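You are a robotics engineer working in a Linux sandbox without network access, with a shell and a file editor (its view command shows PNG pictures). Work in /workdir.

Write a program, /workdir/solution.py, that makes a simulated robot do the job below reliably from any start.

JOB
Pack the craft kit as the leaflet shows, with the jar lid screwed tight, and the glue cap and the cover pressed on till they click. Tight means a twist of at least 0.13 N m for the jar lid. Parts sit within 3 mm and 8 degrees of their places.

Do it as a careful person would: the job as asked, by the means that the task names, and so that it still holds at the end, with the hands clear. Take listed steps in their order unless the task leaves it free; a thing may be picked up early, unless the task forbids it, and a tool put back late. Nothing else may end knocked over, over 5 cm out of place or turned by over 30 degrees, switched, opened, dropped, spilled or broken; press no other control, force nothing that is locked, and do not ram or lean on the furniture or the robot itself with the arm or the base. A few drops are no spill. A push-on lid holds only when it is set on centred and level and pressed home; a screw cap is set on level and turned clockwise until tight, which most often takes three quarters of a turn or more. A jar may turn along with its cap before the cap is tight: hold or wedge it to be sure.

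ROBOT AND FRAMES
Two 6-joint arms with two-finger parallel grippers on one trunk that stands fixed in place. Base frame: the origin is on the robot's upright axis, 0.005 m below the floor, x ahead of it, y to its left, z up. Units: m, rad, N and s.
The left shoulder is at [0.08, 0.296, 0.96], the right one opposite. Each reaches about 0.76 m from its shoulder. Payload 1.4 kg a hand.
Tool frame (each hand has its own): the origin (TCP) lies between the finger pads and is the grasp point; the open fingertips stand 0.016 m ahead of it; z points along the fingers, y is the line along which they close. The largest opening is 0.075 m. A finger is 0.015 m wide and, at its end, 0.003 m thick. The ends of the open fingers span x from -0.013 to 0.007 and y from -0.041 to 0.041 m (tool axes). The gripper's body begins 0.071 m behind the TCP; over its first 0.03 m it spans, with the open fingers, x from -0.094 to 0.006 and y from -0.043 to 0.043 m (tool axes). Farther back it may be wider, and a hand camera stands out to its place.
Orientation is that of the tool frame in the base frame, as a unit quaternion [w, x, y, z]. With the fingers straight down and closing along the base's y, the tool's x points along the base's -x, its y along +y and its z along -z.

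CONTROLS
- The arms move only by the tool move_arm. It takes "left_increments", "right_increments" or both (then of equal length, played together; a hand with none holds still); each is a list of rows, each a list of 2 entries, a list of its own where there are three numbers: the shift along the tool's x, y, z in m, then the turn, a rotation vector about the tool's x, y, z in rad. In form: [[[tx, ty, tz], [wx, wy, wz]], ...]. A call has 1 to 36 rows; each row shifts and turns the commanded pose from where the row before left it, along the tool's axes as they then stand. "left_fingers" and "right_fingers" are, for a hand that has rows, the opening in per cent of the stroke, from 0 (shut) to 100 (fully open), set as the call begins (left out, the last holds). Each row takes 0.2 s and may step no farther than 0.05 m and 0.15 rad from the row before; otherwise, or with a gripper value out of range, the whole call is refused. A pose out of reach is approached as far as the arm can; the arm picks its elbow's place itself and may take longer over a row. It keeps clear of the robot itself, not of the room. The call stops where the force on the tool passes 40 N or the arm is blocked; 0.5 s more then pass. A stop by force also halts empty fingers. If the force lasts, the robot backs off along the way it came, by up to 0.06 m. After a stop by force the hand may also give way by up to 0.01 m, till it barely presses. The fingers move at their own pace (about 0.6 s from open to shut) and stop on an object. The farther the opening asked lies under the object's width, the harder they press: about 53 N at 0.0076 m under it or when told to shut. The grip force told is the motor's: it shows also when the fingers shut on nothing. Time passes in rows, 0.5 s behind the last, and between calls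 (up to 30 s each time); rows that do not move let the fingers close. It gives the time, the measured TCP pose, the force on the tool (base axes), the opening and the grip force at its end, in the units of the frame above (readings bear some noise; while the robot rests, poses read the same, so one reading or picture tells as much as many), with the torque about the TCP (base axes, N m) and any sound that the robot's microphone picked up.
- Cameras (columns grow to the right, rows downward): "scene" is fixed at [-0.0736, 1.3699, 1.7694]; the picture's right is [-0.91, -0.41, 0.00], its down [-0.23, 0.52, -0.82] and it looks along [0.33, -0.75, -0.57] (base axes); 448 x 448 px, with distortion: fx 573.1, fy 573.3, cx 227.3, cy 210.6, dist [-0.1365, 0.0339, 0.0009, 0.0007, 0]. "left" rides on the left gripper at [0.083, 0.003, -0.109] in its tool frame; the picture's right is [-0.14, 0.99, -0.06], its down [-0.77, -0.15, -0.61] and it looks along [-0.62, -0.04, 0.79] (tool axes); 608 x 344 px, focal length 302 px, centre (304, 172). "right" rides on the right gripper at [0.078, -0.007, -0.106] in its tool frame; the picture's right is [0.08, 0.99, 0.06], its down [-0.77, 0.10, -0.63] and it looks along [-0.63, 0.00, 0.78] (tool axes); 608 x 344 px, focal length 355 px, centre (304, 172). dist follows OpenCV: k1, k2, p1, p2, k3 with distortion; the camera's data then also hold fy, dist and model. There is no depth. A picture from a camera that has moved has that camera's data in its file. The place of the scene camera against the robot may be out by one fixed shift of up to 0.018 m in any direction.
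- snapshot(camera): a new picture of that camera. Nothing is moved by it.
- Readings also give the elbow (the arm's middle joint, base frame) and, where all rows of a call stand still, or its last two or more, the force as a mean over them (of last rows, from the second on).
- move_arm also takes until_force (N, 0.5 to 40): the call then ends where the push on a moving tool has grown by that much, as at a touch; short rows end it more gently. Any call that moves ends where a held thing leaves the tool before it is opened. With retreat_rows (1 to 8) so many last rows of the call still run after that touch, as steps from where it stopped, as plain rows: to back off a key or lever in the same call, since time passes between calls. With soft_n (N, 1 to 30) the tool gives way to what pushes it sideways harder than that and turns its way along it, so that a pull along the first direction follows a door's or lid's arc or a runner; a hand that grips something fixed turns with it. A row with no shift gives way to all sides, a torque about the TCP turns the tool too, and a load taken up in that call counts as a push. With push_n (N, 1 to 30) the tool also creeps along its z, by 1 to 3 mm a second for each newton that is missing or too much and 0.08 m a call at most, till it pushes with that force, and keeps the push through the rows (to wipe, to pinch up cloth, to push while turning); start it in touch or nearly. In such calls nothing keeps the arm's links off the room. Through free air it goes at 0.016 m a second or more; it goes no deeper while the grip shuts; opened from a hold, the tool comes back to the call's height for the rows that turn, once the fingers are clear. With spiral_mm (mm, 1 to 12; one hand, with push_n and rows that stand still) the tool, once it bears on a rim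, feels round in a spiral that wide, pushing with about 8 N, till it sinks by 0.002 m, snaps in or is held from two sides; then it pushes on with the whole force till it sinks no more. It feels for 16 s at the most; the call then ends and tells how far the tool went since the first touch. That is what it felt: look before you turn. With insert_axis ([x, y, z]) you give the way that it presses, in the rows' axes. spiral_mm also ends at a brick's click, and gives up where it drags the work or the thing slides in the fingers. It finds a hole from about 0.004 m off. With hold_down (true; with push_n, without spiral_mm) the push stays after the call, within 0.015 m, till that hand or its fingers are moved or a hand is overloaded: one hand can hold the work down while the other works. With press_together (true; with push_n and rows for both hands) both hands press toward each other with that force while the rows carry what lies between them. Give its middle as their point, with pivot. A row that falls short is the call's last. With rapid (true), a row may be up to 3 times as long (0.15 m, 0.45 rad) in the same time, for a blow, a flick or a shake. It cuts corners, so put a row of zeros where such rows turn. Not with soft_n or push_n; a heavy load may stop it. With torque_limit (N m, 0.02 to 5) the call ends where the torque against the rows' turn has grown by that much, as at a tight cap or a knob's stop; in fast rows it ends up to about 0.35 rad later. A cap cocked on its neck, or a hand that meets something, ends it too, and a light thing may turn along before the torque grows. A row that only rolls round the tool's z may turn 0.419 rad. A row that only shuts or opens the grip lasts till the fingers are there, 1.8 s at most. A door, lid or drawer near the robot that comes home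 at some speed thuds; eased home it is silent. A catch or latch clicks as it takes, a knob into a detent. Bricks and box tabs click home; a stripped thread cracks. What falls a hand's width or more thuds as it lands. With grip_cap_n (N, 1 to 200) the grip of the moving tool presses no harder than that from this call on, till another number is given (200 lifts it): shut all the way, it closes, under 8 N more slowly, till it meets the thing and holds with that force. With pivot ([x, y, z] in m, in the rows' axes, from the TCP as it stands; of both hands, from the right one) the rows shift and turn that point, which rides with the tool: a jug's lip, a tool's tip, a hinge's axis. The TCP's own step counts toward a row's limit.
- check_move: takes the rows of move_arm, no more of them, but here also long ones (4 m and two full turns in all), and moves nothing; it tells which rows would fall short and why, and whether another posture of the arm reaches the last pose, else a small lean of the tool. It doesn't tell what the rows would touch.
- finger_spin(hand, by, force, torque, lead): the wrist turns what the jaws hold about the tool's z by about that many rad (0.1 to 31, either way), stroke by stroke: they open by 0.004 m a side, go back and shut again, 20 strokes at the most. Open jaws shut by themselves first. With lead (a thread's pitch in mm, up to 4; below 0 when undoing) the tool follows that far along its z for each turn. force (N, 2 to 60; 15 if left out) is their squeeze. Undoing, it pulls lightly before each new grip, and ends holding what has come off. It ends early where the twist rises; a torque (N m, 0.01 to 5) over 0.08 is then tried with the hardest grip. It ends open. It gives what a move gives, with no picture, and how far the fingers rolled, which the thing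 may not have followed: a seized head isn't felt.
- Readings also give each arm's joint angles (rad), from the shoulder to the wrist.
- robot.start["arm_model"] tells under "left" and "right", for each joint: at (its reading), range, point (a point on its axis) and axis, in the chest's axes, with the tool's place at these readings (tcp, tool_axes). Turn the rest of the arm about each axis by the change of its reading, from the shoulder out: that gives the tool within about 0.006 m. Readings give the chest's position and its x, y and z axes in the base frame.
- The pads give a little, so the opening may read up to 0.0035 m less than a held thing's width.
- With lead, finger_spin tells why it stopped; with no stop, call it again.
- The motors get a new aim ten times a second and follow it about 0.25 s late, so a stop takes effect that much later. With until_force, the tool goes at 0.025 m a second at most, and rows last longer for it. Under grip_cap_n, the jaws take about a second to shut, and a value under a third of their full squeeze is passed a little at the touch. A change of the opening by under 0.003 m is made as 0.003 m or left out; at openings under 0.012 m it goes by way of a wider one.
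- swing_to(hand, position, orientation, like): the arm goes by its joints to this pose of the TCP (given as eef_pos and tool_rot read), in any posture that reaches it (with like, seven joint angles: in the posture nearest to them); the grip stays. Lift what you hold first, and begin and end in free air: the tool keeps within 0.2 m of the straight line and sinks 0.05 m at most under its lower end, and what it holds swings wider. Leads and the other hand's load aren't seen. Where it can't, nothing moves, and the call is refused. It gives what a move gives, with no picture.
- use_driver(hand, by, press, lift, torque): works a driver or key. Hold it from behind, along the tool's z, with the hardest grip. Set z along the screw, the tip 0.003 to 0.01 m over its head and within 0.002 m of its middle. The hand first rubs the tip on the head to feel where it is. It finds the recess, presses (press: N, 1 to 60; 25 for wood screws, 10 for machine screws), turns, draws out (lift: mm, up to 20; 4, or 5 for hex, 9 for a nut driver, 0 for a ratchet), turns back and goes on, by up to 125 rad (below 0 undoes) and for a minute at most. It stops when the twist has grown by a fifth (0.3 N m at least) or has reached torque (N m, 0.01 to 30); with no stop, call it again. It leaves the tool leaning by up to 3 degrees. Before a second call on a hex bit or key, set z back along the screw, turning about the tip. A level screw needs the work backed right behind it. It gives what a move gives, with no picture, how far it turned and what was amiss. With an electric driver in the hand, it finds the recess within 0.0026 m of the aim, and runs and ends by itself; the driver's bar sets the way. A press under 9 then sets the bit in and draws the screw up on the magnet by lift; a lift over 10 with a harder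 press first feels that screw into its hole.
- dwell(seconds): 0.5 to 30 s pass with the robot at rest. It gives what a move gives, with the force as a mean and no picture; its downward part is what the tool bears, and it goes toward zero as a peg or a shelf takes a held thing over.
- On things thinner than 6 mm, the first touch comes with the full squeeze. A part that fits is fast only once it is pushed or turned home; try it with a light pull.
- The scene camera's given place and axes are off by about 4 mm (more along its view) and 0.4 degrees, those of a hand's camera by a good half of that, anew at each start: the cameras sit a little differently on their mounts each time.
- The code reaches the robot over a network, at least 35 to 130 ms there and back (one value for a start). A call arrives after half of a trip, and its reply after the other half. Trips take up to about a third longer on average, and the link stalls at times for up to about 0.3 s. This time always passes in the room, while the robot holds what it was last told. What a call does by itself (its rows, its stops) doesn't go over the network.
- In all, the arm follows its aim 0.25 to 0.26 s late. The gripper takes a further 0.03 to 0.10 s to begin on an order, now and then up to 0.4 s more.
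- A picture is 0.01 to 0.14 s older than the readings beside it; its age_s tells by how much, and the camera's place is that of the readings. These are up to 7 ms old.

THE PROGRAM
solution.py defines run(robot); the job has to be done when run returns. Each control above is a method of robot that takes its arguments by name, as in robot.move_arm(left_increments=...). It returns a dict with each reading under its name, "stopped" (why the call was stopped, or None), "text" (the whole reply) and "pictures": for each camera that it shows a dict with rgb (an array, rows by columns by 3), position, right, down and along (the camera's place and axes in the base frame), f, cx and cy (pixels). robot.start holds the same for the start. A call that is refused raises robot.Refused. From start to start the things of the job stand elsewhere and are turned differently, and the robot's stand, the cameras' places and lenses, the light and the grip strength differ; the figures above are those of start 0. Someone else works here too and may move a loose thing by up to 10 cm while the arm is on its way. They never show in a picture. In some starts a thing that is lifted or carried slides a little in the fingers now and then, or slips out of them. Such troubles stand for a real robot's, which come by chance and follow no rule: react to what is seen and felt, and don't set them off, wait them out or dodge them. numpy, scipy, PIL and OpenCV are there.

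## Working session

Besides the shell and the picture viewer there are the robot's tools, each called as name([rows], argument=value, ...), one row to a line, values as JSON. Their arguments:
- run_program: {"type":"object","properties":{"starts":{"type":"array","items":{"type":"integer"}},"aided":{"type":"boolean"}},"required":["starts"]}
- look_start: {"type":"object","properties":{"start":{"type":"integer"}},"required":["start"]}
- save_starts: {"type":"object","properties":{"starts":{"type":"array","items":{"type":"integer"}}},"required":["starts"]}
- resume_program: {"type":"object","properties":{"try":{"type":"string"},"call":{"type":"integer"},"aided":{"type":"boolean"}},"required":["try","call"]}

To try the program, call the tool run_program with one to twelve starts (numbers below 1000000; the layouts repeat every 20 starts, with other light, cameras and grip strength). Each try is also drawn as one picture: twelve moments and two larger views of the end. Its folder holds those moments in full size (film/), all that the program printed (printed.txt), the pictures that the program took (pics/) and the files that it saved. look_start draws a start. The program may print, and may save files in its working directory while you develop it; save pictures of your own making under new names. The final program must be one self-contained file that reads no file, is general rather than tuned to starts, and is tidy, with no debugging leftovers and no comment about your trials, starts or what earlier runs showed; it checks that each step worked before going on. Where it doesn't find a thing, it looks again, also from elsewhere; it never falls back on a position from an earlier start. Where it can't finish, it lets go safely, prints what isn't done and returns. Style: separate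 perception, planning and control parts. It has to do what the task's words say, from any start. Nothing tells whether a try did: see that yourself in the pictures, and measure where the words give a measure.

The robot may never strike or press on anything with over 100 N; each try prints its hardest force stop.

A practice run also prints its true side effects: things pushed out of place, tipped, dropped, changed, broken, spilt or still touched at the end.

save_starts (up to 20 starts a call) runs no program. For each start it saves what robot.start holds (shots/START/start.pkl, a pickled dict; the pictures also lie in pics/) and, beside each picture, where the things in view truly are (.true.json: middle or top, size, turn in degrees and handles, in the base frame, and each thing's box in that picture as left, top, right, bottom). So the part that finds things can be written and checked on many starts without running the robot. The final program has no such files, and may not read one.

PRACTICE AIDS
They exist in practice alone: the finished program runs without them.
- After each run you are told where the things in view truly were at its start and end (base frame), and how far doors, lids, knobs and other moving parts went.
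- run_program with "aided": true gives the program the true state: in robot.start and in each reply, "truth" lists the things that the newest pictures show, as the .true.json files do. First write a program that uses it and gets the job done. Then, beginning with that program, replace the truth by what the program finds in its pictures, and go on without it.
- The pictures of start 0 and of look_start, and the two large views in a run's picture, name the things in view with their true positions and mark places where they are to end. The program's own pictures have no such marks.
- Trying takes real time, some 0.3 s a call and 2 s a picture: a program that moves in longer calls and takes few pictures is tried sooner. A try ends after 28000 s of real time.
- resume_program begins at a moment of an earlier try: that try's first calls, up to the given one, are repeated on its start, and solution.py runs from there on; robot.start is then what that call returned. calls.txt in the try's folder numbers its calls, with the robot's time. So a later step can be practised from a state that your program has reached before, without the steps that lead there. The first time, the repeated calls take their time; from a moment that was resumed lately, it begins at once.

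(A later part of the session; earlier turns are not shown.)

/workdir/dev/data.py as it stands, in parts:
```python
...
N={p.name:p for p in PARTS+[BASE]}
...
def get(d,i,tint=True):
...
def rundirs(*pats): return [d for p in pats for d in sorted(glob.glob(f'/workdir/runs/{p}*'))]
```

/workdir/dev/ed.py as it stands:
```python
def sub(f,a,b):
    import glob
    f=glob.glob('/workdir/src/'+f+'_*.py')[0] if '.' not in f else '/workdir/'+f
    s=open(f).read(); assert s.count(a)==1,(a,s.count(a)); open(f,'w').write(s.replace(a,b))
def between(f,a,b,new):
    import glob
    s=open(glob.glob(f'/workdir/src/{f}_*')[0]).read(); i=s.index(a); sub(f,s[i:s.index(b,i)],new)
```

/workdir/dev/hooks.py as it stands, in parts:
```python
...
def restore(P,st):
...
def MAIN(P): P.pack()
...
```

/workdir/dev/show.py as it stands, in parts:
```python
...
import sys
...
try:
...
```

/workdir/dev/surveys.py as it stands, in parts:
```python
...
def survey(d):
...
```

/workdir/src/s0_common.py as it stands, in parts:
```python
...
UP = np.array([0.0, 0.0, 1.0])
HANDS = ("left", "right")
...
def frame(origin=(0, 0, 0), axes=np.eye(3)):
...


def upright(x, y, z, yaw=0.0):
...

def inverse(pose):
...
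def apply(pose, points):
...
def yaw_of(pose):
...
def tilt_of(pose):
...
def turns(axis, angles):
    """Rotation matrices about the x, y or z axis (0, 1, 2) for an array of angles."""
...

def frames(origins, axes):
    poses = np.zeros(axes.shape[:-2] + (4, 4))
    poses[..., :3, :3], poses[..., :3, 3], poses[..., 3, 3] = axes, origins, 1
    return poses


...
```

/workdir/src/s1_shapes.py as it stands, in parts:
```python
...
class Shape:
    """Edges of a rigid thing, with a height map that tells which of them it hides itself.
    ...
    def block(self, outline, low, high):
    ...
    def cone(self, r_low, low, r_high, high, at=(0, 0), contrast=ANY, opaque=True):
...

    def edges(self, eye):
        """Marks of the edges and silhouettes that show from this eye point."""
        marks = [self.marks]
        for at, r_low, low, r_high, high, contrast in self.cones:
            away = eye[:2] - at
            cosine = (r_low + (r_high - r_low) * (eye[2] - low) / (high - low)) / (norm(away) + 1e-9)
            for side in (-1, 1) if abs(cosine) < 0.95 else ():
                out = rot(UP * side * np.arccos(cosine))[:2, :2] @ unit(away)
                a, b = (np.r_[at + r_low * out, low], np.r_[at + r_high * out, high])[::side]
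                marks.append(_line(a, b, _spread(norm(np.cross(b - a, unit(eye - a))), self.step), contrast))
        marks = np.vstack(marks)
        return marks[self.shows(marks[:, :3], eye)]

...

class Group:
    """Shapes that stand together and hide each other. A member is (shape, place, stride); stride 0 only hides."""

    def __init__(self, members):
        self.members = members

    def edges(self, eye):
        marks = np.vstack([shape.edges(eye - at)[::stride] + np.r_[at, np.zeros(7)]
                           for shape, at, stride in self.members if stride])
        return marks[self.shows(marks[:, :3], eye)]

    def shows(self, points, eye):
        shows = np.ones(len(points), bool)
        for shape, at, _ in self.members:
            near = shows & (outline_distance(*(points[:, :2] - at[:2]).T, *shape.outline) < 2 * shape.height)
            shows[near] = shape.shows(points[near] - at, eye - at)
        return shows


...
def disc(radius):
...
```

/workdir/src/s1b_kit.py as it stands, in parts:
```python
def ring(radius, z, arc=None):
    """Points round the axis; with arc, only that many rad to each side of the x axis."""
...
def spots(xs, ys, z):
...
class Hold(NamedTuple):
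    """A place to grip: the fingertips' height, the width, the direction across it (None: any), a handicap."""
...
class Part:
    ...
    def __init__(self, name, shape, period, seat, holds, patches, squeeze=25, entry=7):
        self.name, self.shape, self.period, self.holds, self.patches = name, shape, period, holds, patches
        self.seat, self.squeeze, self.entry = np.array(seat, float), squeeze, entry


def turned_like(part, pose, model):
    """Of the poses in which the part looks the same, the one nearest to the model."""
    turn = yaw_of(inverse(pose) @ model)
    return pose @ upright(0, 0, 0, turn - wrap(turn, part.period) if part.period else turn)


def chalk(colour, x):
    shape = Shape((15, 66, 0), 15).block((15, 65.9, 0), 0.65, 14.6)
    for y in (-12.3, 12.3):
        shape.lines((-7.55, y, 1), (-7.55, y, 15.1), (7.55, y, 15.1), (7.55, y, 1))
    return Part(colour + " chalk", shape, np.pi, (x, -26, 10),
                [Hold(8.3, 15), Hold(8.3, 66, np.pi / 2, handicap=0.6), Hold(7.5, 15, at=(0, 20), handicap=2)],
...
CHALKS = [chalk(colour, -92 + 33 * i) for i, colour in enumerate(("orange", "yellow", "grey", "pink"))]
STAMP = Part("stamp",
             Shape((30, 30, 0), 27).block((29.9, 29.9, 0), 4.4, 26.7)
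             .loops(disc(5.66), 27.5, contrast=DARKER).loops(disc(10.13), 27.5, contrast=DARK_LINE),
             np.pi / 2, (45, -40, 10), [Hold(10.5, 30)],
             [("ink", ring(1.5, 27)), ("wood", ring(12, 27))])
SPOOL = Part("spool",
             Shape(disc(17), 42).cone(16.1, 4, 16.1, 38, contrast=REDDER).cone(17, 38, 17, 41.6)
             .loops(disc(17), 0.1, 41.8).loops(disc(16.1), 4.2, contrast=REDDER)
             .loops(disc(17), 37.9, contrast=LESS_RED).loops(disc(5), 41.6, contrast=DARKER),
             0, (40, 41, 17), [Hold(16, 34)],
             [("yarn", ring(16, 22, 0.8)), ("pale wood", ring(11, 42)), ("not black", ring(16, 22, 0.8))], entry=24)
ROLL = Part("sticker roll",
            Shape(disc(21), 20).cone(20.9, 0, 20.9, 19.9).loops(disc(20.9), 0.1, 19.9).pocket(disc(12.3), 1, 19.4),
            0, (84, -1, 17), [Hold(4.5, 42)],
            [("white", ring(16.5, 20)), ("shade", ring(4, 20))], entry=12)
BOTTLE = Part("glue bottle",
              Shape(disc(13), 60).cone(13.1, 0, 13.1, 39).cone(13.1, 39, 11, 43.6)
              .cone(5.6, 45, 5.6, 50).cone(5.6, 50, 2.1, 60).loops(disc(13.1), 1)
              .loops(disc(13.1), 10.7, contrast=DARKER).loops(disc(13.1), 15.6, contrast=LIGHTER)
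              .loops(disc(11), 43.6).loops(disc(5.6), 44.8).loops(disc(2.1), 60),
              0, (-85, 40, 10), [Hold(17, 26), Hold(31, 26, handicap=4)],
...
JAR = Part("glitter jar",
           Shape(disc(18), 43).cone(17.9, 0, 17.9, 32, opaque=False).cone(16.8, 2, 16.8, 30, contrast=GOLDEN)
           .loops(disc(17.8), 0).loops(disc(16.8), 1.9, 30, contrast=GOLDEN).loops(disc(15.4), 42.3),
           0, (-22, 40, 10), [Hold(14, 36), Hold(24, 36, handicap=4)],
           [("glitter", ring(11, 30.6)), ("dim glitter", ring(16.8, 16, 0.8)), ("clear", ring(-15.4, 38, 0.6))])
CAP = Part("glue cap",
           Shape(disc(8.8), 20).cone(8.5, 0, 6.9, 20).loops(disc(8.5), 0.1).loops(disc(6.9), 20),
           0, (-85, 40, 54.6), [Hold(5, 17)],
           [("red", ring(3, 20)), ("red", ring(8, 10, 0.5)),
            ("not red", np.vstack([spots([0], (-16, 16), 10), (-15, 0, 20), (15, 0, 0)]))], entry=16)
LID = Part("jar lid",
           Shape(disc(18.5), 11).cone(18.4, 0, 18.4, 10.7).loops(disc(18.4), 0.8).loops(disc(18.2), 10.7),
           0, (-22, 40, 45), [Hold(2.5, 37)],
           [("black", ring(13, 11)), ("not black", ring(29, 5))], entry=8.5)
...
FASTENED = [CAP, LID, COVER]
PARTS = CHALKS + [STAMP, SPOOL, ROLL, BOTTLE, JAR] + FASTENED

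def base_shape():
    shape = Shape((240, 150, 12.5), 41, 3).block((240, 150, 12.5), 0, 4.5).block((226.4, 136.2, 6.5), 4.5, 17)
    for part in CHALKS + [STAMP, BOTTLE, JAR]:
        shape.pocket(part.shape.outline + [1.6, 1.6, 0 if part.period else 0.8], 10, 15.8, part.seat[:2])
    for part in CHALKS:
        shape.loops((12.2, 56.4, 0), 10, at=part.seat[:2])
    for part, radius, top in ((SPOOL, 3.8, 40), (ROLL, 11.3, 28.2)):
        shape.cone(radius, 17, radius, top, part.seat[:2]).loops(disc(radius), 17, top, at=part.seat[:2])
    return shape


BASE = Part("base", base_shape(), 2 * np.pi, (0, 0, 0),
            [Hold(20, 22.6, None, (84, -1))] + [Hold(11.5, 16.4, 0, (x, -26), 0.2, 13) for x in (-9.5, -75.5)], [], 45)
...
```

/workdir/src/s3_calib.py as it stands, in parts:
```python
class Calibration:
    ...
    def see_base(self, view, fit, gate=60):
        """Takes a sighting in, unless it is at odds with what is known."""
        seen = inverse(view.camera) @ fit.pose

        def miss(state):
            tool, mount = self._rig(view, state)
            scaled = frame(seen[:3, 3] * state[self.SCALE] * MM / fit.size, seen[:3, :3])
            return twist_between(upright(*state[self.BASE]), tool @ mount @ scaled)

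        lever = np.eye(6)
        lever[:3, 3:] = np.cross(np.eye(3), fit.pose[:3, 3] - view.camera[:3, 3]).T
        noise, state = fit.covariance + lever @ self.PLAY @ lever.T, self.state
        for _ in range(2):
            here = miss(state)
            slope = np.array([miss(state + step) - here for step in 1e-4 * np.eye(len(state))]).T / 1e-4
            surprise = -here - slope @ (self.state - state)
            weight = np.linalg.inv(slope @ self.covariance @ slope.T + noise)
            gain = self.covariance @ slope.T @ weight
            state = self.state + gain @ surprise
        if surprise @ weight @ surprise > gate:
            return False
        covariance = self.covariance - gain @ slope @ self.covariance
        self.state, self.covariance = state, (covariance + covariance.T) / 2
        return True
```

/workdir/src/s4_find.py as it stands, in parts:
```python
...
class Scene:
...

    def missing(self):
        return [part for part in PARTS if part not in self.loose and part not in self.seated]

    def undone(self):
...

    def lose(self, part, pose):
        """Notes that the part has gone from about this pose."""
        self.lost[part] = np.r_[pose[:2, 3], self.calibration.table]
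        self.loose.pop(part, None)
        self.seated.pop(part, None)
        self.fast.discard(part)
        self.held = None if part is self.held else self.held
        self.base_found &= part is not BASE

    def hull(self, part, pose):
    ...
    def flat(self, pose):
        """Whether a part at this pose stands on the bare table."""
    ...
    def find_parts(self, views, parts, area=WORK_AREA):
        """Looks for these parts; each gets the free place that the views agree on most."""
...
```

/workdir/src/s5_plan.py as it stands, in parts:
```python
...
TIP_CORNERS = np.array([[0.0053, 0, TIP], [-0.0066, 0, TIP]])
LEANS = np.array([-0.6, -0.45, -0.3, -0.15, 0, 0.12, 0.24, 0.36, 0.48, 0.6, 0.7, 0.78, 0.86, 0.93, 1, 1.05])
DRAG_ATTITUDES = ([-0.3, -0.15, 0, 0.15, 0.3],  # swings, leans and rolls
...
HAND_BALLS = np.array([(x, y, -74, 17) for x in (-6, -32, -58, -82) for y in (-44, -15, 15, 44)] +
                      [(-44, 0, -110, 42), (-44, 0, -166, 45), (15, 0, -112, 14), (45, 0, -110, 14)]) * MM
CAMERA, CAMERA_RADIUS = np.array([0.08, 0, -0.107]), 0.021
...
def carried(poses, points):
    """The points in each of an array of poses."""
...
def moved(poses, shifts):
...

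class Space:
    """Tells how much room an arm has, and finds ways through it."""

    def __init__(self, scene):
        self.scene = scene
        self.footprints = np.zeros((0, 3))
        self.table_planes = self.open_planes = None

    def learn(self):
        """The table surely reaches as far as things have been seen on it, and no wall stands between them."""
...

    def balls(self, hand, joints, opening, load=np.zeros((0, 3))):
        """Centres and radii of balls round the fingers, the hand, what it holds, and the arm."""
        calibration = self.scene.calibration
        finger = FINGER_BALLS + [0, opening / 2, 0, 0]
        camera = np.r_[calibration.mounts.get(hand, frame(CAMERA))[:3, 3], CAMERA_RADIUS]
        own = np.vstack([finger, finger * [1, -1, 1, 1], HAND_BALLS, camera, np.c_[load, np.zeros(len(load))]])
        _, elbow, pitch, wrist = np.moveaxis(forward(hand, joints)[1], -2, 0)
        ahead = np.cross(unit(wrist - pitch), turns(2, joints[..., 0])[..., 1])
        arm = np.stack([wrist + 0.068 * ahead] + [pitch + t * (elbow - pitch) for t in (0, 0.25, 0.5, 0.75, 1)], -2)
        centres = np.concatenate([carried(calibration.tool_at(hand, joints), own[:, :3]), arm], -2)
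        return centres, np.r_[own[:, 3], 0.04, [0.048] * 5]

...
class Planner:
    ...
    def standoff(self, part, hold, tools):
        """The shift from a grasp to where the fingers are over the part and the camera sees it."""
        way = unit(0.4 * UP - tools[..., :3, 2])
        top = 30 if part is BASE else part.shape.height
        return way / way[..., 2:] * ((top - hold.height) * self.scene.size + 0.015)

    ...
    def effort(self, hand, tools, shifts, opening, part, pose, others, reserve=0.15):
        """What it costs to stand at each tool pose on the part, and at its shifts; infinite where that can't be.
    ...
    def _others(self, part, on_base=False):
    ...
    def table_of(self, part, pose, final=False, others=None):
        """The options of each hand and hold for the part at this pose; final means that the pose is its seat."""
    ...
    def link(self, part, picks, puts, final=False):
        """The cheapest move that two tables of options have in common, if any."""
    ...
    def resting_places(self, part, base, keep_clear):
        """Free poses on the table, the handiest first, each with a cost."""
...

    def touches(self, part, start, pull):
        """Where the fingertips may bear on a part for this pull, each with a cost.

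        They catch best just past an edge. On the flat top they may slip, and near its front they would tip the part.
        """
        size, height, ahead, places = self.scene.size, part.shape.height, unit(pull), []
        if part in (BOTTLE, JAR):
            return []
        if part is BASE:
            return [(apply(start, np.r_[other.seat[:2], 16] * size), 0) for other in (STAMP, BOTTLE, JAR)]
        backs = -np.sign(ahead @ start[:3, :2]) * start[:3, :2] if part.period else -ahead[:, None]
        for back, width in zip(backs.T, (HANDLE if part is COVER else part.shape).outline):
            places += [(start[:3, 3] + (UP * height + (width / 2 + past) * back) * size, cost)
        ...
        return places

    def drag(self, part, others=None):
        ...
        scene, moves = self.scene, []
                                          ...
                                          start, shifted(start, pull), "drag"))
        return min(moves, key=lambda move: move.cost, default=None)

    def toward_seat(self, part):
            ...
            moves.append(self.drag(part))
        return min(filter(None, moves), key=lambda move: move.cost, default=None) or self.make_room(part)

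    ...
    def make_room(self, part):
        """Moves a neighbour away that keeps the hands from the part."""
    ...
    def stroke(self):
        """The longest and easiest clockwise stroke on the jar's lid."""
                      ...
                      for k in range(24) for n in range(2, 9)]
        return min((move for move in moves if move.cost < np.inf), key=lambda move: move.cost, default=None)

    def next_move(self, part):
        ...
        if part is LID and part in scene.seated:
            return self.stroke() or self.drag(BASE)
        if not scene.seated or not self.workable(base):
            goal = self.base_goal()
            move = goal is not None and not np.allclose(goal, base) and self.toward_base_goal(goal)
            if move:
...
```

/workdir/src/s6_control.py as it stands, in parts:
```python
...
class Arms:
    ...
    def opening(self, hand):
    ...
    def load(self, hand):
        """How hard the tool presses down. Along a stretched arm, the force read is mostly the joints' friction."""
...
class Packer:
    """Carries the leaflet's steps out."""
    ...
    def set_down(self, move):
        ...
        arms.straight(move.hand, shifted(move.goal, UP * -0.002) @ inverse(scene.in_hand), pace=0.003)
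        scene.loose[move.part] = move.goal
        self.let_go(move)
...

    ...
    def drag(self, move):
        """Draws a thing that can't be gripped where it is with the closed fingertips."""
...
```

```bash
cd /workdir/dev; cat > t_.py <<'E'
from surveys import *
np.set_printoptions(precision=3)
for d,ps in(('025_start110',[CHALKS[2],STAMP,SPOOL,CAP]),('028_start113',[CHALKS[2],BOTTLE,CAP])):
    V,sc,T=survey(rundirs(d)[0]); sc.loose={}; sc.find_parts(V,ps)
    print(d,[(p.name,(sc.loose[p]-T[p])[:2,3]) for p in ps])
E
python t_.py & (timeout 560 python t_seat.py 053 | cut -c1-190); wait
```

```text
025_start110 [('grey chalk', array([ 0.018, -0.019])), ('stamp', array([ 0.01 , -0.017])), ('spool', array([ 0.016, -0.02 ])), ('glue cap', array([-0.001,  0.002]))]
028_start113 [('grey chalk', array([ 0.008, -0.021])), ('glue bottle', array([ 0.006, -0.02 ])), ('glue cap', array([-0.001,  0.   ]))]
0.66 0.62 053_start215 68 grey chalk True False [  0.75   0.76   1.   211.  ] [-0.46 -0.71 -0.06 -5.44 -0.68 -0.13]
0.43 0.20 053_start215 117 glue cap False True [ 0.5   0.07  0.41 30.  ] [-1.14 -1.78 -0.31  2.53  4.2  -0.  ]
0.56 0.55 053_start223 151 glue cap True False [ 0.73  0.95  1.   56.  ] [ 0.77  0.14  4.99 -1.01  0.74 -0.  ]
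0.55 0.54 053_start223 154 glue cap True False [ 0.71  0.96  1.   57.  ] [ 0.72  0.18  4.55 -0.9   0.73  0.  ]
0.53 0.52 053_start223 157 glue cap True False [ 0.71  0.94  1.   56.  ] [ 0.64  0.41  5.82 -1.6   0.77  0.  ]
0.54 0.54 053_start223 161 glue cap True False [ 0.74  0.95  1.   57.  ] [ 0.75  0.22  5.14 -1.42  0.49 -0.  ]
0.61 0.38 053_start224 21 orange chalk False True [ 0.6   0.01  0.45 78.  ] [-0.2   0.56 -7.59  0.69 -2.76  0.2 ]
0.62 0.53 053_start224 139 glue cap True False [ 0.77  0.58  0.5  27.  ] [-0.27  0.03  5.56  0.4  -1.56 -0.  ]
0.67 0.57 053_start224 142 glue cap True False [ 0.79  0.57  0.49 26.  ] [ 0.33 -0.22  5.52  2.81 -2.66  0.  ]
0.65 0.55 053_start224 151 glue cap True False [ 0.72  0.58  0.46 25.  ] [ 0.91 -0.17  4.25  2.33 -2.65  0.  ]
0.65 0.61 053_start225 138 grey chalk True False [  0.74   0.82   1.   182.  ] [-0.67 -1.27  1.05 -1.12  6.47  0.1 ]
0.66 0.62 053_start225 141 grey chalk True False [  0.75   0.8    1.   182.  ] [-0.48 -0.84  0.59 -1.11  6.58  0.33]
0.65 0.61 053_start225 144 grey chalk True False [  0.76   0.59   1.   182.  ] [-0.57 -0.72  0.51 -1.03  6.83 -0.11]
0.67 0.63 053_start225 147 grey chalk True False [  0.77   0.51   1.   183.  ] [-0.51 -0.84  0.6  -1.21  6.9   0.03]
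0.68 0.64 053_start225 150 grey chalk True False [  0.79   0.59   1.   182.  ] [-0.51 -0.86  0.75 -1.21  7.22 -0.23]
0.65 0.41 053_start227 108 orange chalk True False [  0.73   0.3    0.68 152.  ] [-0.46 -0.06 -3.67  9.39 -5.12 -0.17]
0.50 0.49 053_start228 138 glue cap True False [ 0.59  0.93  1.   62.  ] [ 0.02 -1.26  3.23  0.56 -0.24  0.  ]
0.51 0.50 053_start228 141 glue cap True False [ 0.57  0.89  1.   62.  ] [-0.1  -0.95  3.29  1.31 -0.03 -0.  ]
0.53 0.51 053_start228 144 glue cap True False [ 0.59  0.9   1.   62.  ] [ 0.11 -0.96  3.1   0.98 -0.01  0.  ]
0.56 0.55 053_start229 97 grey chalk True False [  0.76   0.94   0.88 197.  ] [ 0.29  2.35 -0.62  6.05 -0.4   0.13]
0.60 0.43 053_start229 147 yellow chalk True False [ 0.82  0.34  0.43 95.  ] [ 0.88  1.31 -1.25  5.79 -0.46 -0.05]
0.63 0.61 053_start229 186 yellow chalk True False [  0.71   0.9    1.   232.  ] [ 0.4   1.08  2.7   3.78 -1.39  0.26]
0.65 0.65 053_start229 186 jar lid True False [  0.75   0.96   1.   111.  ] [ -0.28  -0.55   2.23 -12.2    1.11   0.  ]
0.69 0.68 053_start231 150 grey chalk True False [  0.78   0.95   1.   241.  ] [-0.67  0.71  2.89  4.62  1.22  0.07]
0.44 0.20 053_start231 150 jar lid True False [  0.61   0.04   0.86 103.  ] [-0.76 -0.28 -9.92  0.26 -2.47 -0.  ]
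0.26 0.12 053_start231 153 jar lid True False [  0.49   0.13   1.   117.  ] [ 0.01 -0.27 -7.62  6.54 -0.51 -0.  ]
0.29 0.16 053_start231 156 jar lid True False [  0.53   0.19   1.   118.  ] [ 1.16 -0.45 -7.56  6.8  -2.95  0.  ]
0.33 0.17 053_start231 159 jar lid True False [  0.47   0.11   1.   118.  ] [ 0.38 -0.7  -7.91  3.09 -5.23  0.  ]
0.33 0.16 053_start231 162 jar lid True False [  0.5    0.08   1.   117.  ] [ 0.31  0.19 -8.31 -0.74 -6.25  0.  ]
0.38 0.19 053_start231 165 jar lid True False [  0.51   0.07   1.   117.  ] [ 0.74  0.08 -8.07 -3.31 -4.72 -0.01]
0.34 0.17 053_start231 168 jar lid True False [  0.5    0.08   1.   117.  ] [ 0.46  0.54 -7.64 -3.61 -5.   -0.  ]
0.61 0.60 053_start231 171 pink chalk True False [  0.7    0.96   1.   215.  ] [ 0.27 -1.34  0.27 -5.92  1.06 -0.02]
0.32 0.17 053_start231 171 jar lid True False [  0.59   0.12   1.   120.  ] [  0.63   0.08 -12.38  -0.79   0.23  -0.  ]
0.73 0.53 053_start232 142 yellow chalk True False [ 0.8   0.35  0.42 92.  ] [ 1.13 -0.85 -1.5  -5.27 -0.27 -0.42]
0.68 0.57 053_start232 155 pink chalk True False [  0.84   0.56   0.52 114.  ] [-0.47  1.57  3.28  3.85  2.4  -0.23]
('bottle', False) 33 yes 0.00 q [0.27 0.28 0.34 0.4  0.43] c [0.   0.   0.   0.03 0.12] s [0.01 0.01 0.06 0.12 0.17]
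('bottle', True) 11 yes 1.00 q [0.64 0.64 0.74 0.77 0.78] c [0.36 0.39 0.54 0.86 0.89] s [0.47 0.53 0.61 0.72 0.72]
('cap', False) 10 yes 0.10 q [0.32 0.35 0.38 0.5  0.52] c [0.   0.   0.   0.02 0.07] s [0.07 0.07 0.08 0.11 0.23]
('cap', True) 62 yes 0.84 q [0.57 0.65 0.76 0.83 0.85] c [0.56 0.73 0.89 0.95 0.97] s [0.55 0.62 0.72 0.78 0.81]
('chalk', False) 88 yes 0.01 q [0.49 0.55 0.63 0.7  0.81] c [0.   0.   0.   0.02 0.24] s [0.01 0.04 0.09 0.18 0.39]
('chalk', True) 367 yes 0.96 q [0.6  0.71 0.79 0.86 0.92] c [0.   0.32 0.72 0.96 0.97] s [0.05 0.55 0.71 0.81 0.88]
('jar', False) 33 yes 0.00 q [0.19 0.22 0.28 0.37 0.47] c [0.01 0.01 0.02 0.6  0.98] s [0.06 0.06 0.1  0.24 0.29]
('jar', True) 7 yes 1.00 q [0.52 0.54 0.58 0.66 0.67] c [0.83 0.89 0.94 0.98 0.99] s [0.51 0.54 0.58 0.64 0.64]
('lid', False) 7 yes 0.00 q [0.44 0.46 0.5  0.62 0.64] c [0.04 0.06 0.18 0.52 0.52] s [0.16 0.2  0.28 0.51 0.52]
('lid', True) 74 yes 0.88 q [0.47 0.63 0.77 0.83 0.84] c [0.04 0.29 0.75 0.88 0.98] s [0.23 0.4  0.7  0.79 0.83]
('roll', False) 44 yes 0.00 q [0.18 0.22 0.26 0.31 0.33] c [0.01 0.01 0.01 0.08 0.24] s [0.04 0.05 0.07 0.12 0.17]
('roll', True) 61 yes 1.00 q [0.74 0.78 0.84 0.89 0.92] c [0.59 0.95 0.98 0.99 1.  ] s [0.66 0.74 0.84 0.88 0.92]
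('spool', False) 22 yes 0.00 q [0.12 0.14 0.2  0.24 0.28] c [0.   0.   0.01 0.03 0.03] s [0.01 0.02 0.05 0.07 0.09]
('spool', True) 82 yes 1.00 q [0.55 0.61 0.68 0.72 0.78] c [0.31 0.5  0.79 0.97 0.98] s [0.45 0.51 0.62 0.7  0.77]
('stamp', False) 36 yes 0.00 q [0.19 0.23 0.31 0.43 0.46] c [0.   0.   0.   0.   0.02] s [0.01 0.01 0.02 0.05 0.12]
('stamp', True) 62 yes 1.00 q [0.68 0.73 0.77 0.85 0.87] c [0.59 0.82 0.97 0.99 0.99] s [0.65 0.71 0.75 0.84 0.86]
```

```bash
cd /workdir/dev; (python t_seat2.py 053 040 & python t_seat2.py 046 042; wait) 2>&1 | tail -3; cat > t_.py <<'E'
import pickle,numpy as np,collections
from data import *
np.set_printoptions(suppress=True,precision=2,linewidth=200)
R=pickle.load(open('/tmp/seatB053.pkl','rb'))+pickle.load(open('/tmp/seatB046.pkl','rb'))
G=collections.defaultdict(list)
for d,i,n,was,q,fq,sh,cnt,tw,cs in R:
    if d in('046_start216',): continue
    if d=='053_start231' and n=='jar lid': was=False
    p=N[n]; c=np.prod([c for c,(col,_) in zip(cs,p.patches[:1 if p in(ROLL,JAR) else None]) if not col.startswith('not')])
    G[n.split()[-1],was].append((c,q,fq,d,i))
for k in sorted(G):
    A=np.array([g[:3] for g in G[k]]); A=A[A[:,1]>0.42]; o=np.argsort(A[:,0]*(1 if k[1] else -1))[:10]
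    print(k,len(G[k]),len(A),'c',A[o,0],'q',A[o,1])
E
python t_.py
```

```text
    F=[]; f=open(d+'/fits.pkl','rb')
            ~~~~^^^^^^^^^^^^^^^^^^^^
FileNotFoundError: [Errno 2] No such file or directory: '/workdir/runs/046_start215/fits.pkl'Traceback (most recent call last):
  File "/workdir/dev/t_.py", line 4, in <module>
    R=pickle.load(open('/tmp/seatB053.pkl','rb'))+pickle.load(open('/tmp/seatB046.pkl','rb'))
                                                              ~~~~^^^^^^^^^^^^^^^^^^^^^^^^^^
FileNotFoundError: [Errno 2] No such file or directory: '/tmp/seatB046.pkl'
```

```bash
cd /workdir/dev; touch ../runs/046_start215/fits.pkl; for d in ../runs/04[26]_*; do touch $d/fits.pkl; done; (python t_seat2.py 046 & python t_seat2.py 042; wait) 2>&1 | tail -3; sed -i "s#^R=pickle.*#R=sum((pickle.load(open(f'/tmp/seatB{k}.pkl','rb')) for k in('053','046','042')),[])#" t_.py; cp t_.py t_seat3.py; python t_.py
```

```text
('bottle', False) 142 11 c [0.07 0.05 0.03 0.03 0.01 0.   0.   0.   0.   0.  ] q [0.42 0.43 0.43 0.42 0.45 0.42 0.44 0.43 0.44 0.52]
('bottle', True) 138 138 c [0.05 0.1  0.11 0.11 0.12 0.12 0.12 0.12 0.12 0.13] q [0.77 0.82 0.78 0.79 0.73 0.8  0.79 0.69 0.78 0.8 ]
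('cap', False) 121 75 c [0.08 0.06 0.06 0.05 0.05 0.04 0.02 0.02 0.02 0.01] q [0.5  0.5  0.48 0.62 0.49 0.5  0.45 0.44 0.5  0.63]
('cap', True) 663 663 c [0.26 0.51 0.51 0.54 0.56 0.57 0.57 0.57 0.58 0.59] q [0.73 0.84 0.85 0.62 0.82 0.75 0.8  0.8  0.84 0.79]
('chalk', False) 387 387 c [0.25 0.22 0.18 0.08 0.07 0.04 0.03 0.02 0.02 0.02] q [0.58 0.6  0.69 0.61 0.53 0.68 0.68 0.57 0.59 0.59]
('chalk', True) 1350 1349 c [0.01 0.01 0.01 0.02 0.06 0.07 0.11 0.13 0.15 0.17] q [0.52 0.49 0.61 0.55 0.77 0.6  0.71 0.73 0.73 0.69]
('jar', False) 175 14 c [0.99 0.02 0.01 0.01 0.01 0.01 0.01 0.01 0.01 0.01] q [0.64 0.45 0.47 0.47 0.72 0.82 0.78 0.73 0.51 0.43]
('jar', True) 65 64 c [0.29 0.57 0.64 0.69 0.7  0.72 0.77 0.84 0.84 0.85] q [0.49 0.64 0.58 0.55 0.61 0.56 0.62 0.61 0.67 0.57]
('lid', False) 84 81 c [0.6  0.56 0.55 0.42 0.41 0.39 0.36 0.29 0.21 0.21] q [0.6  0.64 0.48 0.46 0.5  0.61 0.5  0.48 0.63 0.52]
('lid', True) 748 748 c [0.33 0.42 0.43 0.43 0.48 0.5  0.5  0.52 0.53 0.53] q [0.79 0.77 0.76 0.77 0.78 0.85 0.82 0.79 0.77 0.79]
('roll', False) 175 5 c [0.99 0.18 0.02 0.02 0.01] q [0.49 0.47 0.46 0.43 0.48]
('roll', True) 225 225 c [0.28 0.45 0.47 0.48 0.49 0.5  0.53 0.59 0.61 0.62] q [0.79 0.83 0.81 0.83 0.82 0.8  0.83 0.77 0.79 0.84]
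('spool', False) 112 0 c [] q []
('spool', True) 300 300 c [0.01 0.14 0.18 0.19 0.19 0.19 0.21 0.22 0.24 0.25] q [0.44 0.52 0.63 0.65 0.63 0.64 0.64 0.6  0.58 0.59]
('stamp', False) 151 12 c [0.01 0.   0.   0.   0.   0.   0.   0.   0.   0.  ] q [0.46 0.46 0.46 0.43 0.45 0.42 0.53 0.44 0.43 0.43]
('stamp', True) 199 197 c [0.14 0.2  0.27 0.39 0.43 0.45 0.59 0.59 0.59 0.61] q [0.6  0.42 0.59 0.81 0.76 0.78 0.67 0.69 0.82 0.74]
```

```bash
cd /workdir/dev; cat > e_.py <<'E'
from ed import *
sub('s4','''            return False
        if part not in FASTENED:
''','''            return False
        if best.score < 0.33:
            return None
        if part not in FASTENED:
''')
E
python e_.py; grep -nE "^MOVE|FIND|SETB" ../runs/044_start202/log.txt | grep -A3 "slipped" | cut -c1-150; awk '/slipped/{f=1} f&&/pic/{print; if(++n>5) exit}' ../runs/044_start202/log.txt;  grep -nE "^MOVE|FIND|SETB" ../runs/046_start220/log.txt | grep -B1 -A3 "slipped" | cut -c1-150; awk '/slipped/{f=1} f&&/pic/{print; if(++n>3) exit}' ../runs/046_start220/log.txt; ls x_*; cat x_res.py; cat build.py
```

```text
84:SETBACK the jar lid has slipped out
90: FIND {'jar lid': None}
94: FIND {'jar lid': [387.0, -298.0]}
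95:MOVE @64 jar lid relay right lean7 w37 cost1.1 [ 386.6 -297.7] [ 450. -100.] cpu39
  #62 pic 26
  #64 pic 27
  #66 pic 28
  #68 pic 29
  #72 pic 30
  #74 pic 31
x_drag.py
x_far.py
x_lid.py
x_play.py
x_res.py
x_stiff.py
x_thr.py
def MAIN(P):
    import glob
    run_,call=open('/workdir/dev/resume.txt').read().split()
    restore(P,pickle.load(open(glob.glob(f'/workdir/runs/{run_}*')[0]+f'/state_{call}.pkl','rb'))); _H['n']=int(call)
    P.begin=lambda:None; P.pack()
import glob,sys
s=''.join(open(f).read() for f in sorted(glob.glob('/workdir/src/s*.py')))
if len(sys.argv)<2 or sys.argv[1]!='final':
    for f in ['hooks']+sys.argv[1:]: s+=f"\nexec(compile(open('/workdir/dev/{f}.py').read(),'{f}','exec'))\n"
open('/workdir/solution.py','w').write(s)
```

```bash
cd /workdir/dev; grep -nE "^MOVE|FIND|SETB|!#|pic" ../runs/046_start220/log.txt | grep -m1 -B8 -A12 "SETB" | cut -c1-150; python show.py 044_start202 -27 -28 -29 -30
```

```text
719:  #272 pic 104
727:  #275 pic 105
733:MOVE @275 glue bottle relay left lean44 w26 cost1.5 [666.5 224. ] [475. 225.] cpu59
735:  #277 pic 106
738:  #279 pic 107
742:  #282 pic 108
747:  #284 pic 109
751:  !#285 move l n13 t440.7 [471.5 227.  799.9] F [ 0.6 -0.1  0.7] Mz -0.01 o 0.0006  stopped in row 12 (left hand): the held thing left the tool; t
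752:SETBACK stopped in row 12 (left hand): the held thing left the tool; the commanded pose is now the measured one
756:  #289 pic 110
761: FIND {'glue bottle': None}
763:  #291 pic 111
768: FIND {'glue bottle': None}
770:  #293 pic 112
772: FIND {'glue bottle': None}
774:  #295 pic 113
776:  #297 pic 114
778:  #299 pic 115
780:  #301 pic 116
782:  #303 pic 117
784:  #305 pic 118
```

View /workdir/v/a.png

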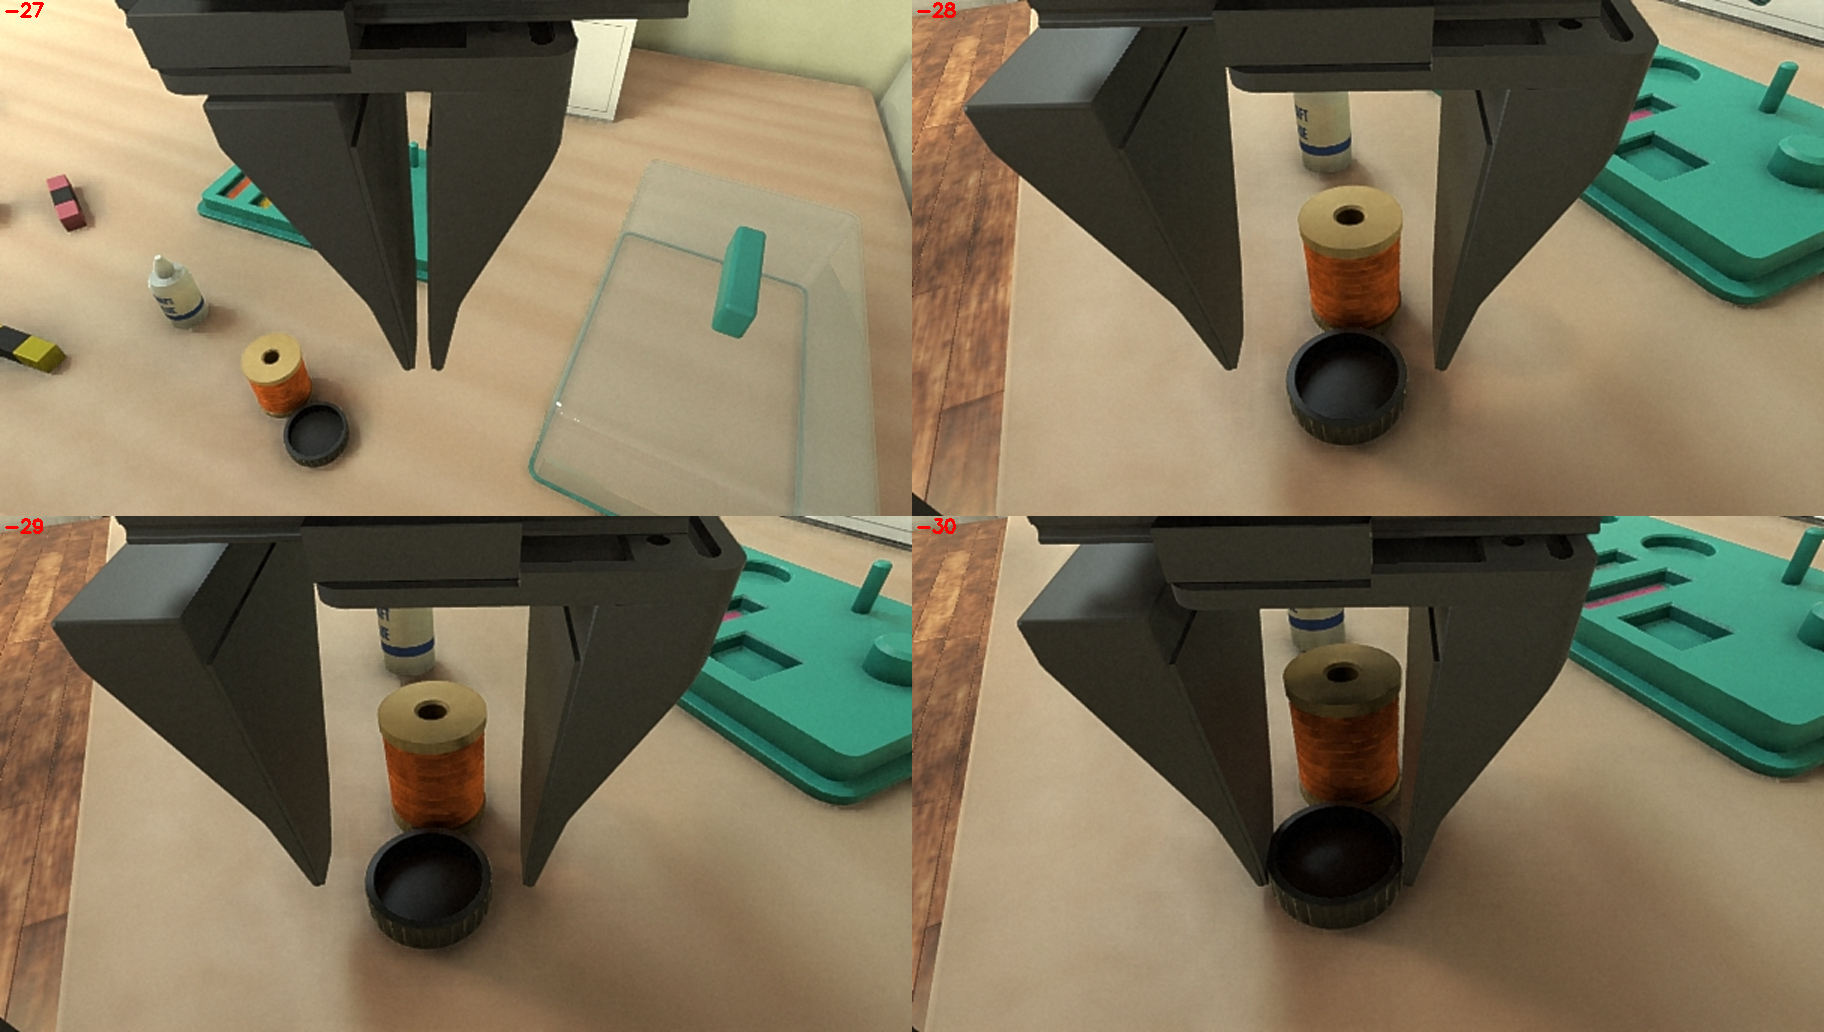

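```bash
cd /workdir; cp -r src dev/src_before_righting; cd dev; cat > e_.py <<'E'
from ed import *
sub('s1','''class Group:
''','''class Tipped(Shape):
    """A shape laid over by a quarter turn about its y axis."""

    def __init__(self, shape):
        super().__init__((shape.height, shape.outline[1], 0), shape.outline[0])
        self.standing = shape

    def edges(self, eye):
        pose = self.standing.laid_over()
        marks = self.standing.edges(apply(inverse(pose), eye))
        return np.c_[apply(pose, marks[:, :3]), marks[:, 3:6] @ pose[:3, :3].T, marks[:, 6:]]


class Group:
''')
sub('s1','''    def edges(self, eye):
        """Marks of the edges and silhouettes''','''    def laid_over(self, size=1):
        """The pose in which the shape lies on its side, over the origin."""
        return frame(np.array([-self.height, 0, self.outline[0]]) * size / 2, turns(1, np.pi / 2))

    def edges(self, eye):
        """Marks of the edges and silhouettes''')
sub('s1b','''        self.seat, self.squeeze, self.entry = np.array(seat, float), squeeze, entry
''','''        self.seat, self.squeeze, self.entry = np.array(seat, float), squeeze, entry
        self.righted, self.stances = None, [self]


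class Fallen(Part):
    """A wrong way for a part to lie: a quarter turn on from the stance `righted`. The first stance is the right one."""

    def __init__(self, manner, righted, period, patches, shape=None):
        part, shape = righted.stances[0], shape or Tipped(righted.shape)
        holds = [Hold(max(shape.height / 2 - 9, 2.5), part.holds[0].width, side * np.pi / 2) for side in (-1, 1)]
        super().__init__(f"{manner} {part.name}", shape, period, part.seat, holds, patches, part.squeeze)
        self.righted, self.stances = righted, part.stances
        self.stances.append(self)
''')
sub('s1b','''

def base_shape():''','''
Fallen("lying", STAMP, 2 * np.pi, [("wood", spots((-4, 9), (-10, 10), 30))])
Fallen("lying", SPOOL, np.pi, [("yarn", spots((-10, 0, 10), [0], 33))])
Fallen("lying", ROLL, np.pi, [("white", spots((-8, 8), [0], 42))])
Fallen("lying", BOTTLE, 2 * np.pi, [("white", spots((-26, 12), [0], 25))])
Fallen("lying", JAR, 2 * np.pi, [("glitter", spots((-12, 0), [0], 34))])
Fallen("lying", CAP, 2 * np.pi, [("red", spots((-6, 6), [0], 16))])
Fallen("lying", LID, 2 * np.pi, [("black", spots((-3, 3), [0], 37))])
Fallen("upturned", STAMP.stances[1], np.pi / 2, [("black", ring(13, 27))], Shape((30, 30, 0), 27).block((29.9, 29.9, 0), 0, 22.6))
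Fallen("upturned", JAR.stances[1], 0, [("glitter", ring(11, 41))], Shape(disc(18), 43).cone(16.8, 13, 16.8, 41))
Fallen("upturned", CAP.stances[1], 0, [("red", ring(7, 20))], Shape(disc(8.8), 20).cone(6.9, 0, 8.5, 20))
Fallen("upturned", LID.stances[1], 0, LID.patches, LID.shape)


def base_shape():''')
sub('s5','LEANS = np.array([-0.6,','LEANS = np.array([-0.7, -0.6,')
sub('s5','''        top = 30 if part is BASE else part.shape.height
''','''        top = 30 if part is BASE else max(part.shape.height, (part.righted or part).shape.height)
''')
sub('s5','''    def touches(self, part, start, pull):''','''    def rightings(self, part, pose):
        """The options for giving a fallen part its quarter turn on the spot.

        Where the hand would come too near the table, the part is let go a little early or high, and settles by itself.
        """
        size, shape, others, options = self.scene.size, part.righted.shape, self._others(part), {}
        early = np.linspace(0, 0.5, 4)[:, None]
        axes = turns(2, np.arange(0, 6.28, np.pi / 12)) @ turns(1, early * np.arctan(shape.outline[0] / shape.height))
        turned = frames(0, axes) @ inverse(shape.laid_over(size))
        turned = moved(turned, -UP * carried(turned, part.shape.hull * size)[..., 2:].min(-2))
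        for hand, hold in itertools.product(HANDS, part.holds):
            grasps = self.grasps(hold)[0][:, None, None]
            balls = np.vstack([self.space.hand_balls(hand) + [0, 0, 0, 0.011], np.c_[TIP_CORNERS, [0.004] * 2]])
            drop = (balls[:, 3] - carried(turned @ grasps, balls[:, :3])[..., 2]).max(-1, initial=0)
            goals, low = moved(turned, pose[:3, 3] + UP * drop[..., None]), drop < 0.014
            tools, cost = (goals @ grasps)[low], np.where(low, 3 * early**2 + 200 * drop, np.inf)
            cost[low] += self.effort(hand, tools, [self.standoff(part, hold, tools), UP * 0.028], self.opening(hold),
                                     part.righted, pose, others)
            cost, goals = cost.reshape(len(grasps), -1), goals.reshape(len(grasps), -1, 4, 4)
            options[hand, hold] = cost.min(1), goals[np.arange(len(grasps)), cost.argmin(1)]
        return options

    def toward_upright(self, part):
        """The next move that rights a fallen part, or lays it where that can be done."""
        start = self.scene.loose[part]
        picks = self.table_of(part, start)
        moves = [self.scene.flat(start) and self.link(part, picks, self.rightings(part, start))]
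        for toll, pose in itertools.islice(self.resting_places(part, None, None), 48):
            rest = self.table_of(part, pose)
            first = self.link(part, picks, rest)
            second = first and self.link(part, rest, self.rightings(part, pose))
            moves.append(second and first._replace(cost=first.cost + second.cost + 0.8 + 0.5 * toll))
        return cheapest(moves) or self.make_room(part) or self.drag(part)

    def touches(self, part, start, pull):''')
sub('s5','''    def balls(self, hand, joints, opening''','''    def hand_balls(self, hand):
        camera = self.scene.calibration.mounts.get(hand, frame(CAMERA))[:3, 3]
        return np.vstack([HAND_BALLS, np.r_[camera, CAMERA_RADIUS]])

    def balls(self, hand, joints, opening''')
sub('s5','''        camera = np.r_[calibration.mounts.get(hand, frame(CAMERA))[:3, 3], CAMERA_RADIUS]
        own = np.vstack([finger, finger * [1, -1, 1, 1], HAND_BALLS, camera, np.c_[load, np.zeros(len(load))]])
''','''        own = np.vstack([finger, finger * [1, -1, 1, 1], self.hand_balls(hand), np.c_[load, np.zeros(len(load))]])
''')
sub('s5','''class Space:
''','''def cheapest(moves):
    return min(filter(None, moves), key=lambda move: move.cost, default=None)


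class Space:
''')
sub('s5','return min(moves, key=lambda move: move.cost, default=None)','return cheapest(moves)')
sub('s5','return min(filter(None, moves), key=lambda move: move.cost, default=None) or self.make_room(part)','return cheapest(moves) or self.make_room(part)')
sub('s5','return min((move for move in moves if move.cost < np.inf), key=lambda move: move.cost, default=None)','return cheapest(move for move in moves if move.cost < np.inf)')
sub('s5','''            return self.stroke() or self.drag(BASE)
''','''            return self.stroke() or self.drag(BASE)
        if scene.stance(part).righted:
            return self.toward_upright(scene.stance(part))
''')
sub('s4','''    def missing(self):
        return [part for part in PARTS if part not in self.loose and part not in self.seated]
''','''    def stance(self, part):
        """The way in which the part lies about, if it does."""
        return next((stance for stance in part.stances if stance in self.loose), None)

    def missing(self):
        return [part for part in PARTS if not self.stance(part) and part not in self.seated]
''')
sub('s4','''    def lose(self, part, pose):
        """Notes that the part has gone from about this pose."""
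        self.lost[part] =''','''    def leave(self, part, pose):
        """Notes that the part is let go at this pose."""
        if part.righted and tilt_of(pose) > np.pi / 4:
            middle = apply(pose, UP * part.shape.height * self.size / 2)
            part, pose = part.righted, pose @ part.righted.shape.laid_over(self.size)
            pose = upright(*middle[:2], self.calibration.table, yaw_of(pose))
        self.loose[part] = pose

    def lose(self, part, pose):
        """Notes that the part has gone from about this pose."""
        self.lost[part.stances[0]] =''')
sub('s6','scene.loose[move.part] = move.goal','scene.leave(move.part, move.goal)')
E
python e_.py; cat > t_right.py <<'E'
from data import *
import time
exec(open('hooks.py').read().split('def restore')[1].split('def MAIN')[0].join(['def restore','']))
np.set_printoptions(precision=2,suppress=True)
class RB: start={}
P=Packer(RB); restore(P,pickle.load(open(sorted(glob.glob('/workdir/runs/053_start225/state_3*.pkl'))[-1],'rb'))); sc=P.scene; C=sc.calibration
for p in PARTS:
  for f in p.stances[1:]:
    out=[]; t=time.time()
    for x,y in((0.3,0.3),(0.4,0.3),(0.5,0.3)):
        row=[]
        for yaw in np.arange(0,f.period or .1,np.pi/6):
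            sc.loose={f:upright(x,y,C.table,yaw)}
            m=P.planner.link(f,P.planner.table_of(f,sc.loose[f]),P.planner.rightings(f,sc.loose[f])); row.append(m)
        out.append(row)
    m=cheapest(sum(out,[]))
    print(f.name,' | '.join(' '.join('%.1f'%m.cost if m else '-' for m in r) for r in out))
    if m: print('   lean %.2f turn %.2f drop %.1f'%(np.arccos(-m.grasp[2,2])*np.sign(-m.grasp[2,0]),tilt_of(m.goal),(sc.hull(f,m.goal)[:,2].min()-C.table)*1000),'%.2f s'%((time.time()-t)/len(sum(out,[]))))
E
python t_right.py
```

```text
Traceback (most recent call last):
  File "/workdir/dev/t_right.py", line 14, in <module>
    m=P.planner.link(f,P.planner.table_of(f,sc.loose[f]),P.planner.rightings(f,sc.loose[f])); row.append(m)
                                                         ~~~~~~~~~~~~~~~~~~~^^^^^^^^^^^^^^^
  File "/workdir/src/s5_plan.py", line 360, in rightings
    goals, low = moved(turned, pose[:3, 3] + UP * drop[..., None]), drop < 0.014
                 ~~~~~^^^^^^^^^^^^^^^^^^^^^^^^^^^^^^^^^^^^^^^^^^^^
  File "/workdir/src/s5_plan.py", line 59, in moved
    return frames(poses[..., :3, 3] + shifts, poses[..., :3, :3])
  File "/workdir/src/s0_common.py", line 127, in frames
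    poses[..., :3, :3], poses[..., :3, 3], poses[..., 3, 3] = axes, origins, 1
                        ~~~~~^^^^^^^^^^^^
ValueError: could not broadcast input array from shape (17,4,24,3) into shape (4,24,3)
```

```bash
cd /workdir/dev; sed -n 125,129p ../src/s0_common.py; cat > e_.py <<'E'
from ed import *
sub('s5','''            goals, low = moved(turned, pose[:3, 3] + UP * drop[..., None]), drop < 0.014
''','''            goals, low = frames(pose[:3, 3] + UP * drop[..., None], np.eye(3)) @ turned, drop < 0.014
''')
between('s0','def frames(origins, axes):','    poses[..., :3, :3], poses','''def frames(origins, axes):
    poses = np.zeros(np.broadcast_shapes(np.shape(origins)[:-1], axes.shape[:-2]) + (4, 4))
''')
E
python e_.py; python t_right.py
```

```text
def frames(origins, axes):
    poses = np.zeros(axes.shape[:-2] + (4, 4))
    poses[..., :3, :3], poses[..., :3, 3], poses[..., 3, 3] = axes, origins, 1
    return poses

lying stamp 1.5 1.6 2.4 1.7 1.2 - - - 0.9 1.1 1.7 1.6 | 1.5 1.7 1.6 1.9 1.5 0.6 0.5 0.7 1.0 1.2 1.1 1.0 | - - 4.3 2.3 1.8 0.8 0.7 0.9 1.2 1.2 1.6 -
   lean 0.78 turn 1.43 drop 0.0 0.07 s
upturned stamp 1.3 1.4 1.1 | 0.5 0.7 0.7 | 0.7 0.9 0.8
   lean 0.78 turn 1.45 drop 0.0 0.07 s
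lying spool 1.7 1.8 1.0 1.2 1.3 1.7 | 0.6 0.8 1.1 1.2 1.1 0.7 | 0.7 0.9 1.2 1.2 1.9 0.8
   lean 0.70 turn 1.46 drop 0.0 0.07 s
lying sticker roll 1.4 1.5 0.8 0.9 1.1 1.4 | 0.5 0.7 1.0 1.1 1.0 0.6 | 0.6 0.8 1.1 1.1 1.4 0.8
   lean 0.78 turn 1.38 drop 0.0 0.08 s
lying glue bottle 2.3 2.4 3.5 3.4 1.6 - - - 1.7 2.3 2.1 2.1 | - 2.5 2.4 2.8 2.0 0.8 0.7 0.9 1.2 1.3 1.2 1.6 | - - - 2.8 2.3 0.9 0.8 1.0 1.3 1.2 - -
   lean 0.78 turn 1.50 drop 0.0 0.06 s
lying glitter jar 1.7 1.8 2.7 1.9 1.3 - - - 1.0 1.2 1.8 1.7 | 1.7 1.9 1.8 2.2 1.7 0.7 0.6 0.8 1.1 1.2 1.1 1.1 | - - 4.6 2.3 1.9 0.8 0.7 0.9 1.2 1.1 2.1 -
   lean 0.70 turn 1.45 drop 0.0 0.07 s
upturned glitter jar 0.9 | 0.5 | 0.7
   lean 0.78 turn 1.43 drop 0.0 0.10 s
lying glue cap 2.2 2.3 3.1 2.1 1.4 - - - 1.0 1.5 2.4 2.3 | 2.3 2.5 2.4 2.7 1.6 0.8 0.7 0.9 1.1 1.4 1.8 1.8 | - - 7.0 3.2 2.1 0.9 0.8 1.0 1.3 1.5 4.2 -
   lean 0.78 turn 1.33 drop 0.0 0.06 s
upturned glue cap 0.9 | 0.7 | 0.8
   lean 0.78 turn 1.29 drop 0.3 0.11 s
lying jar lid 1.4 1.4 1.8 1.1 0.9 0.8 4.4 2.2 0.7 0.8 1.5 1.4 | 1.1 1.1 1.2 1.2 1.2 0.6 0.5 0.7 0.9 1.0 1.1 1.1 | 2.5 2.4 2.3 1.8 1.5 0.8 0.7 0.9 1.1 1.2 1.4 1.9
   lean 0.70 turn 1.14 drop 0.0 0.07 s
upturned jar lid 1.4 | 0.8 | 0.9
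   lean 0.86 turn 1.57 drop 0.0 0.09 s
```

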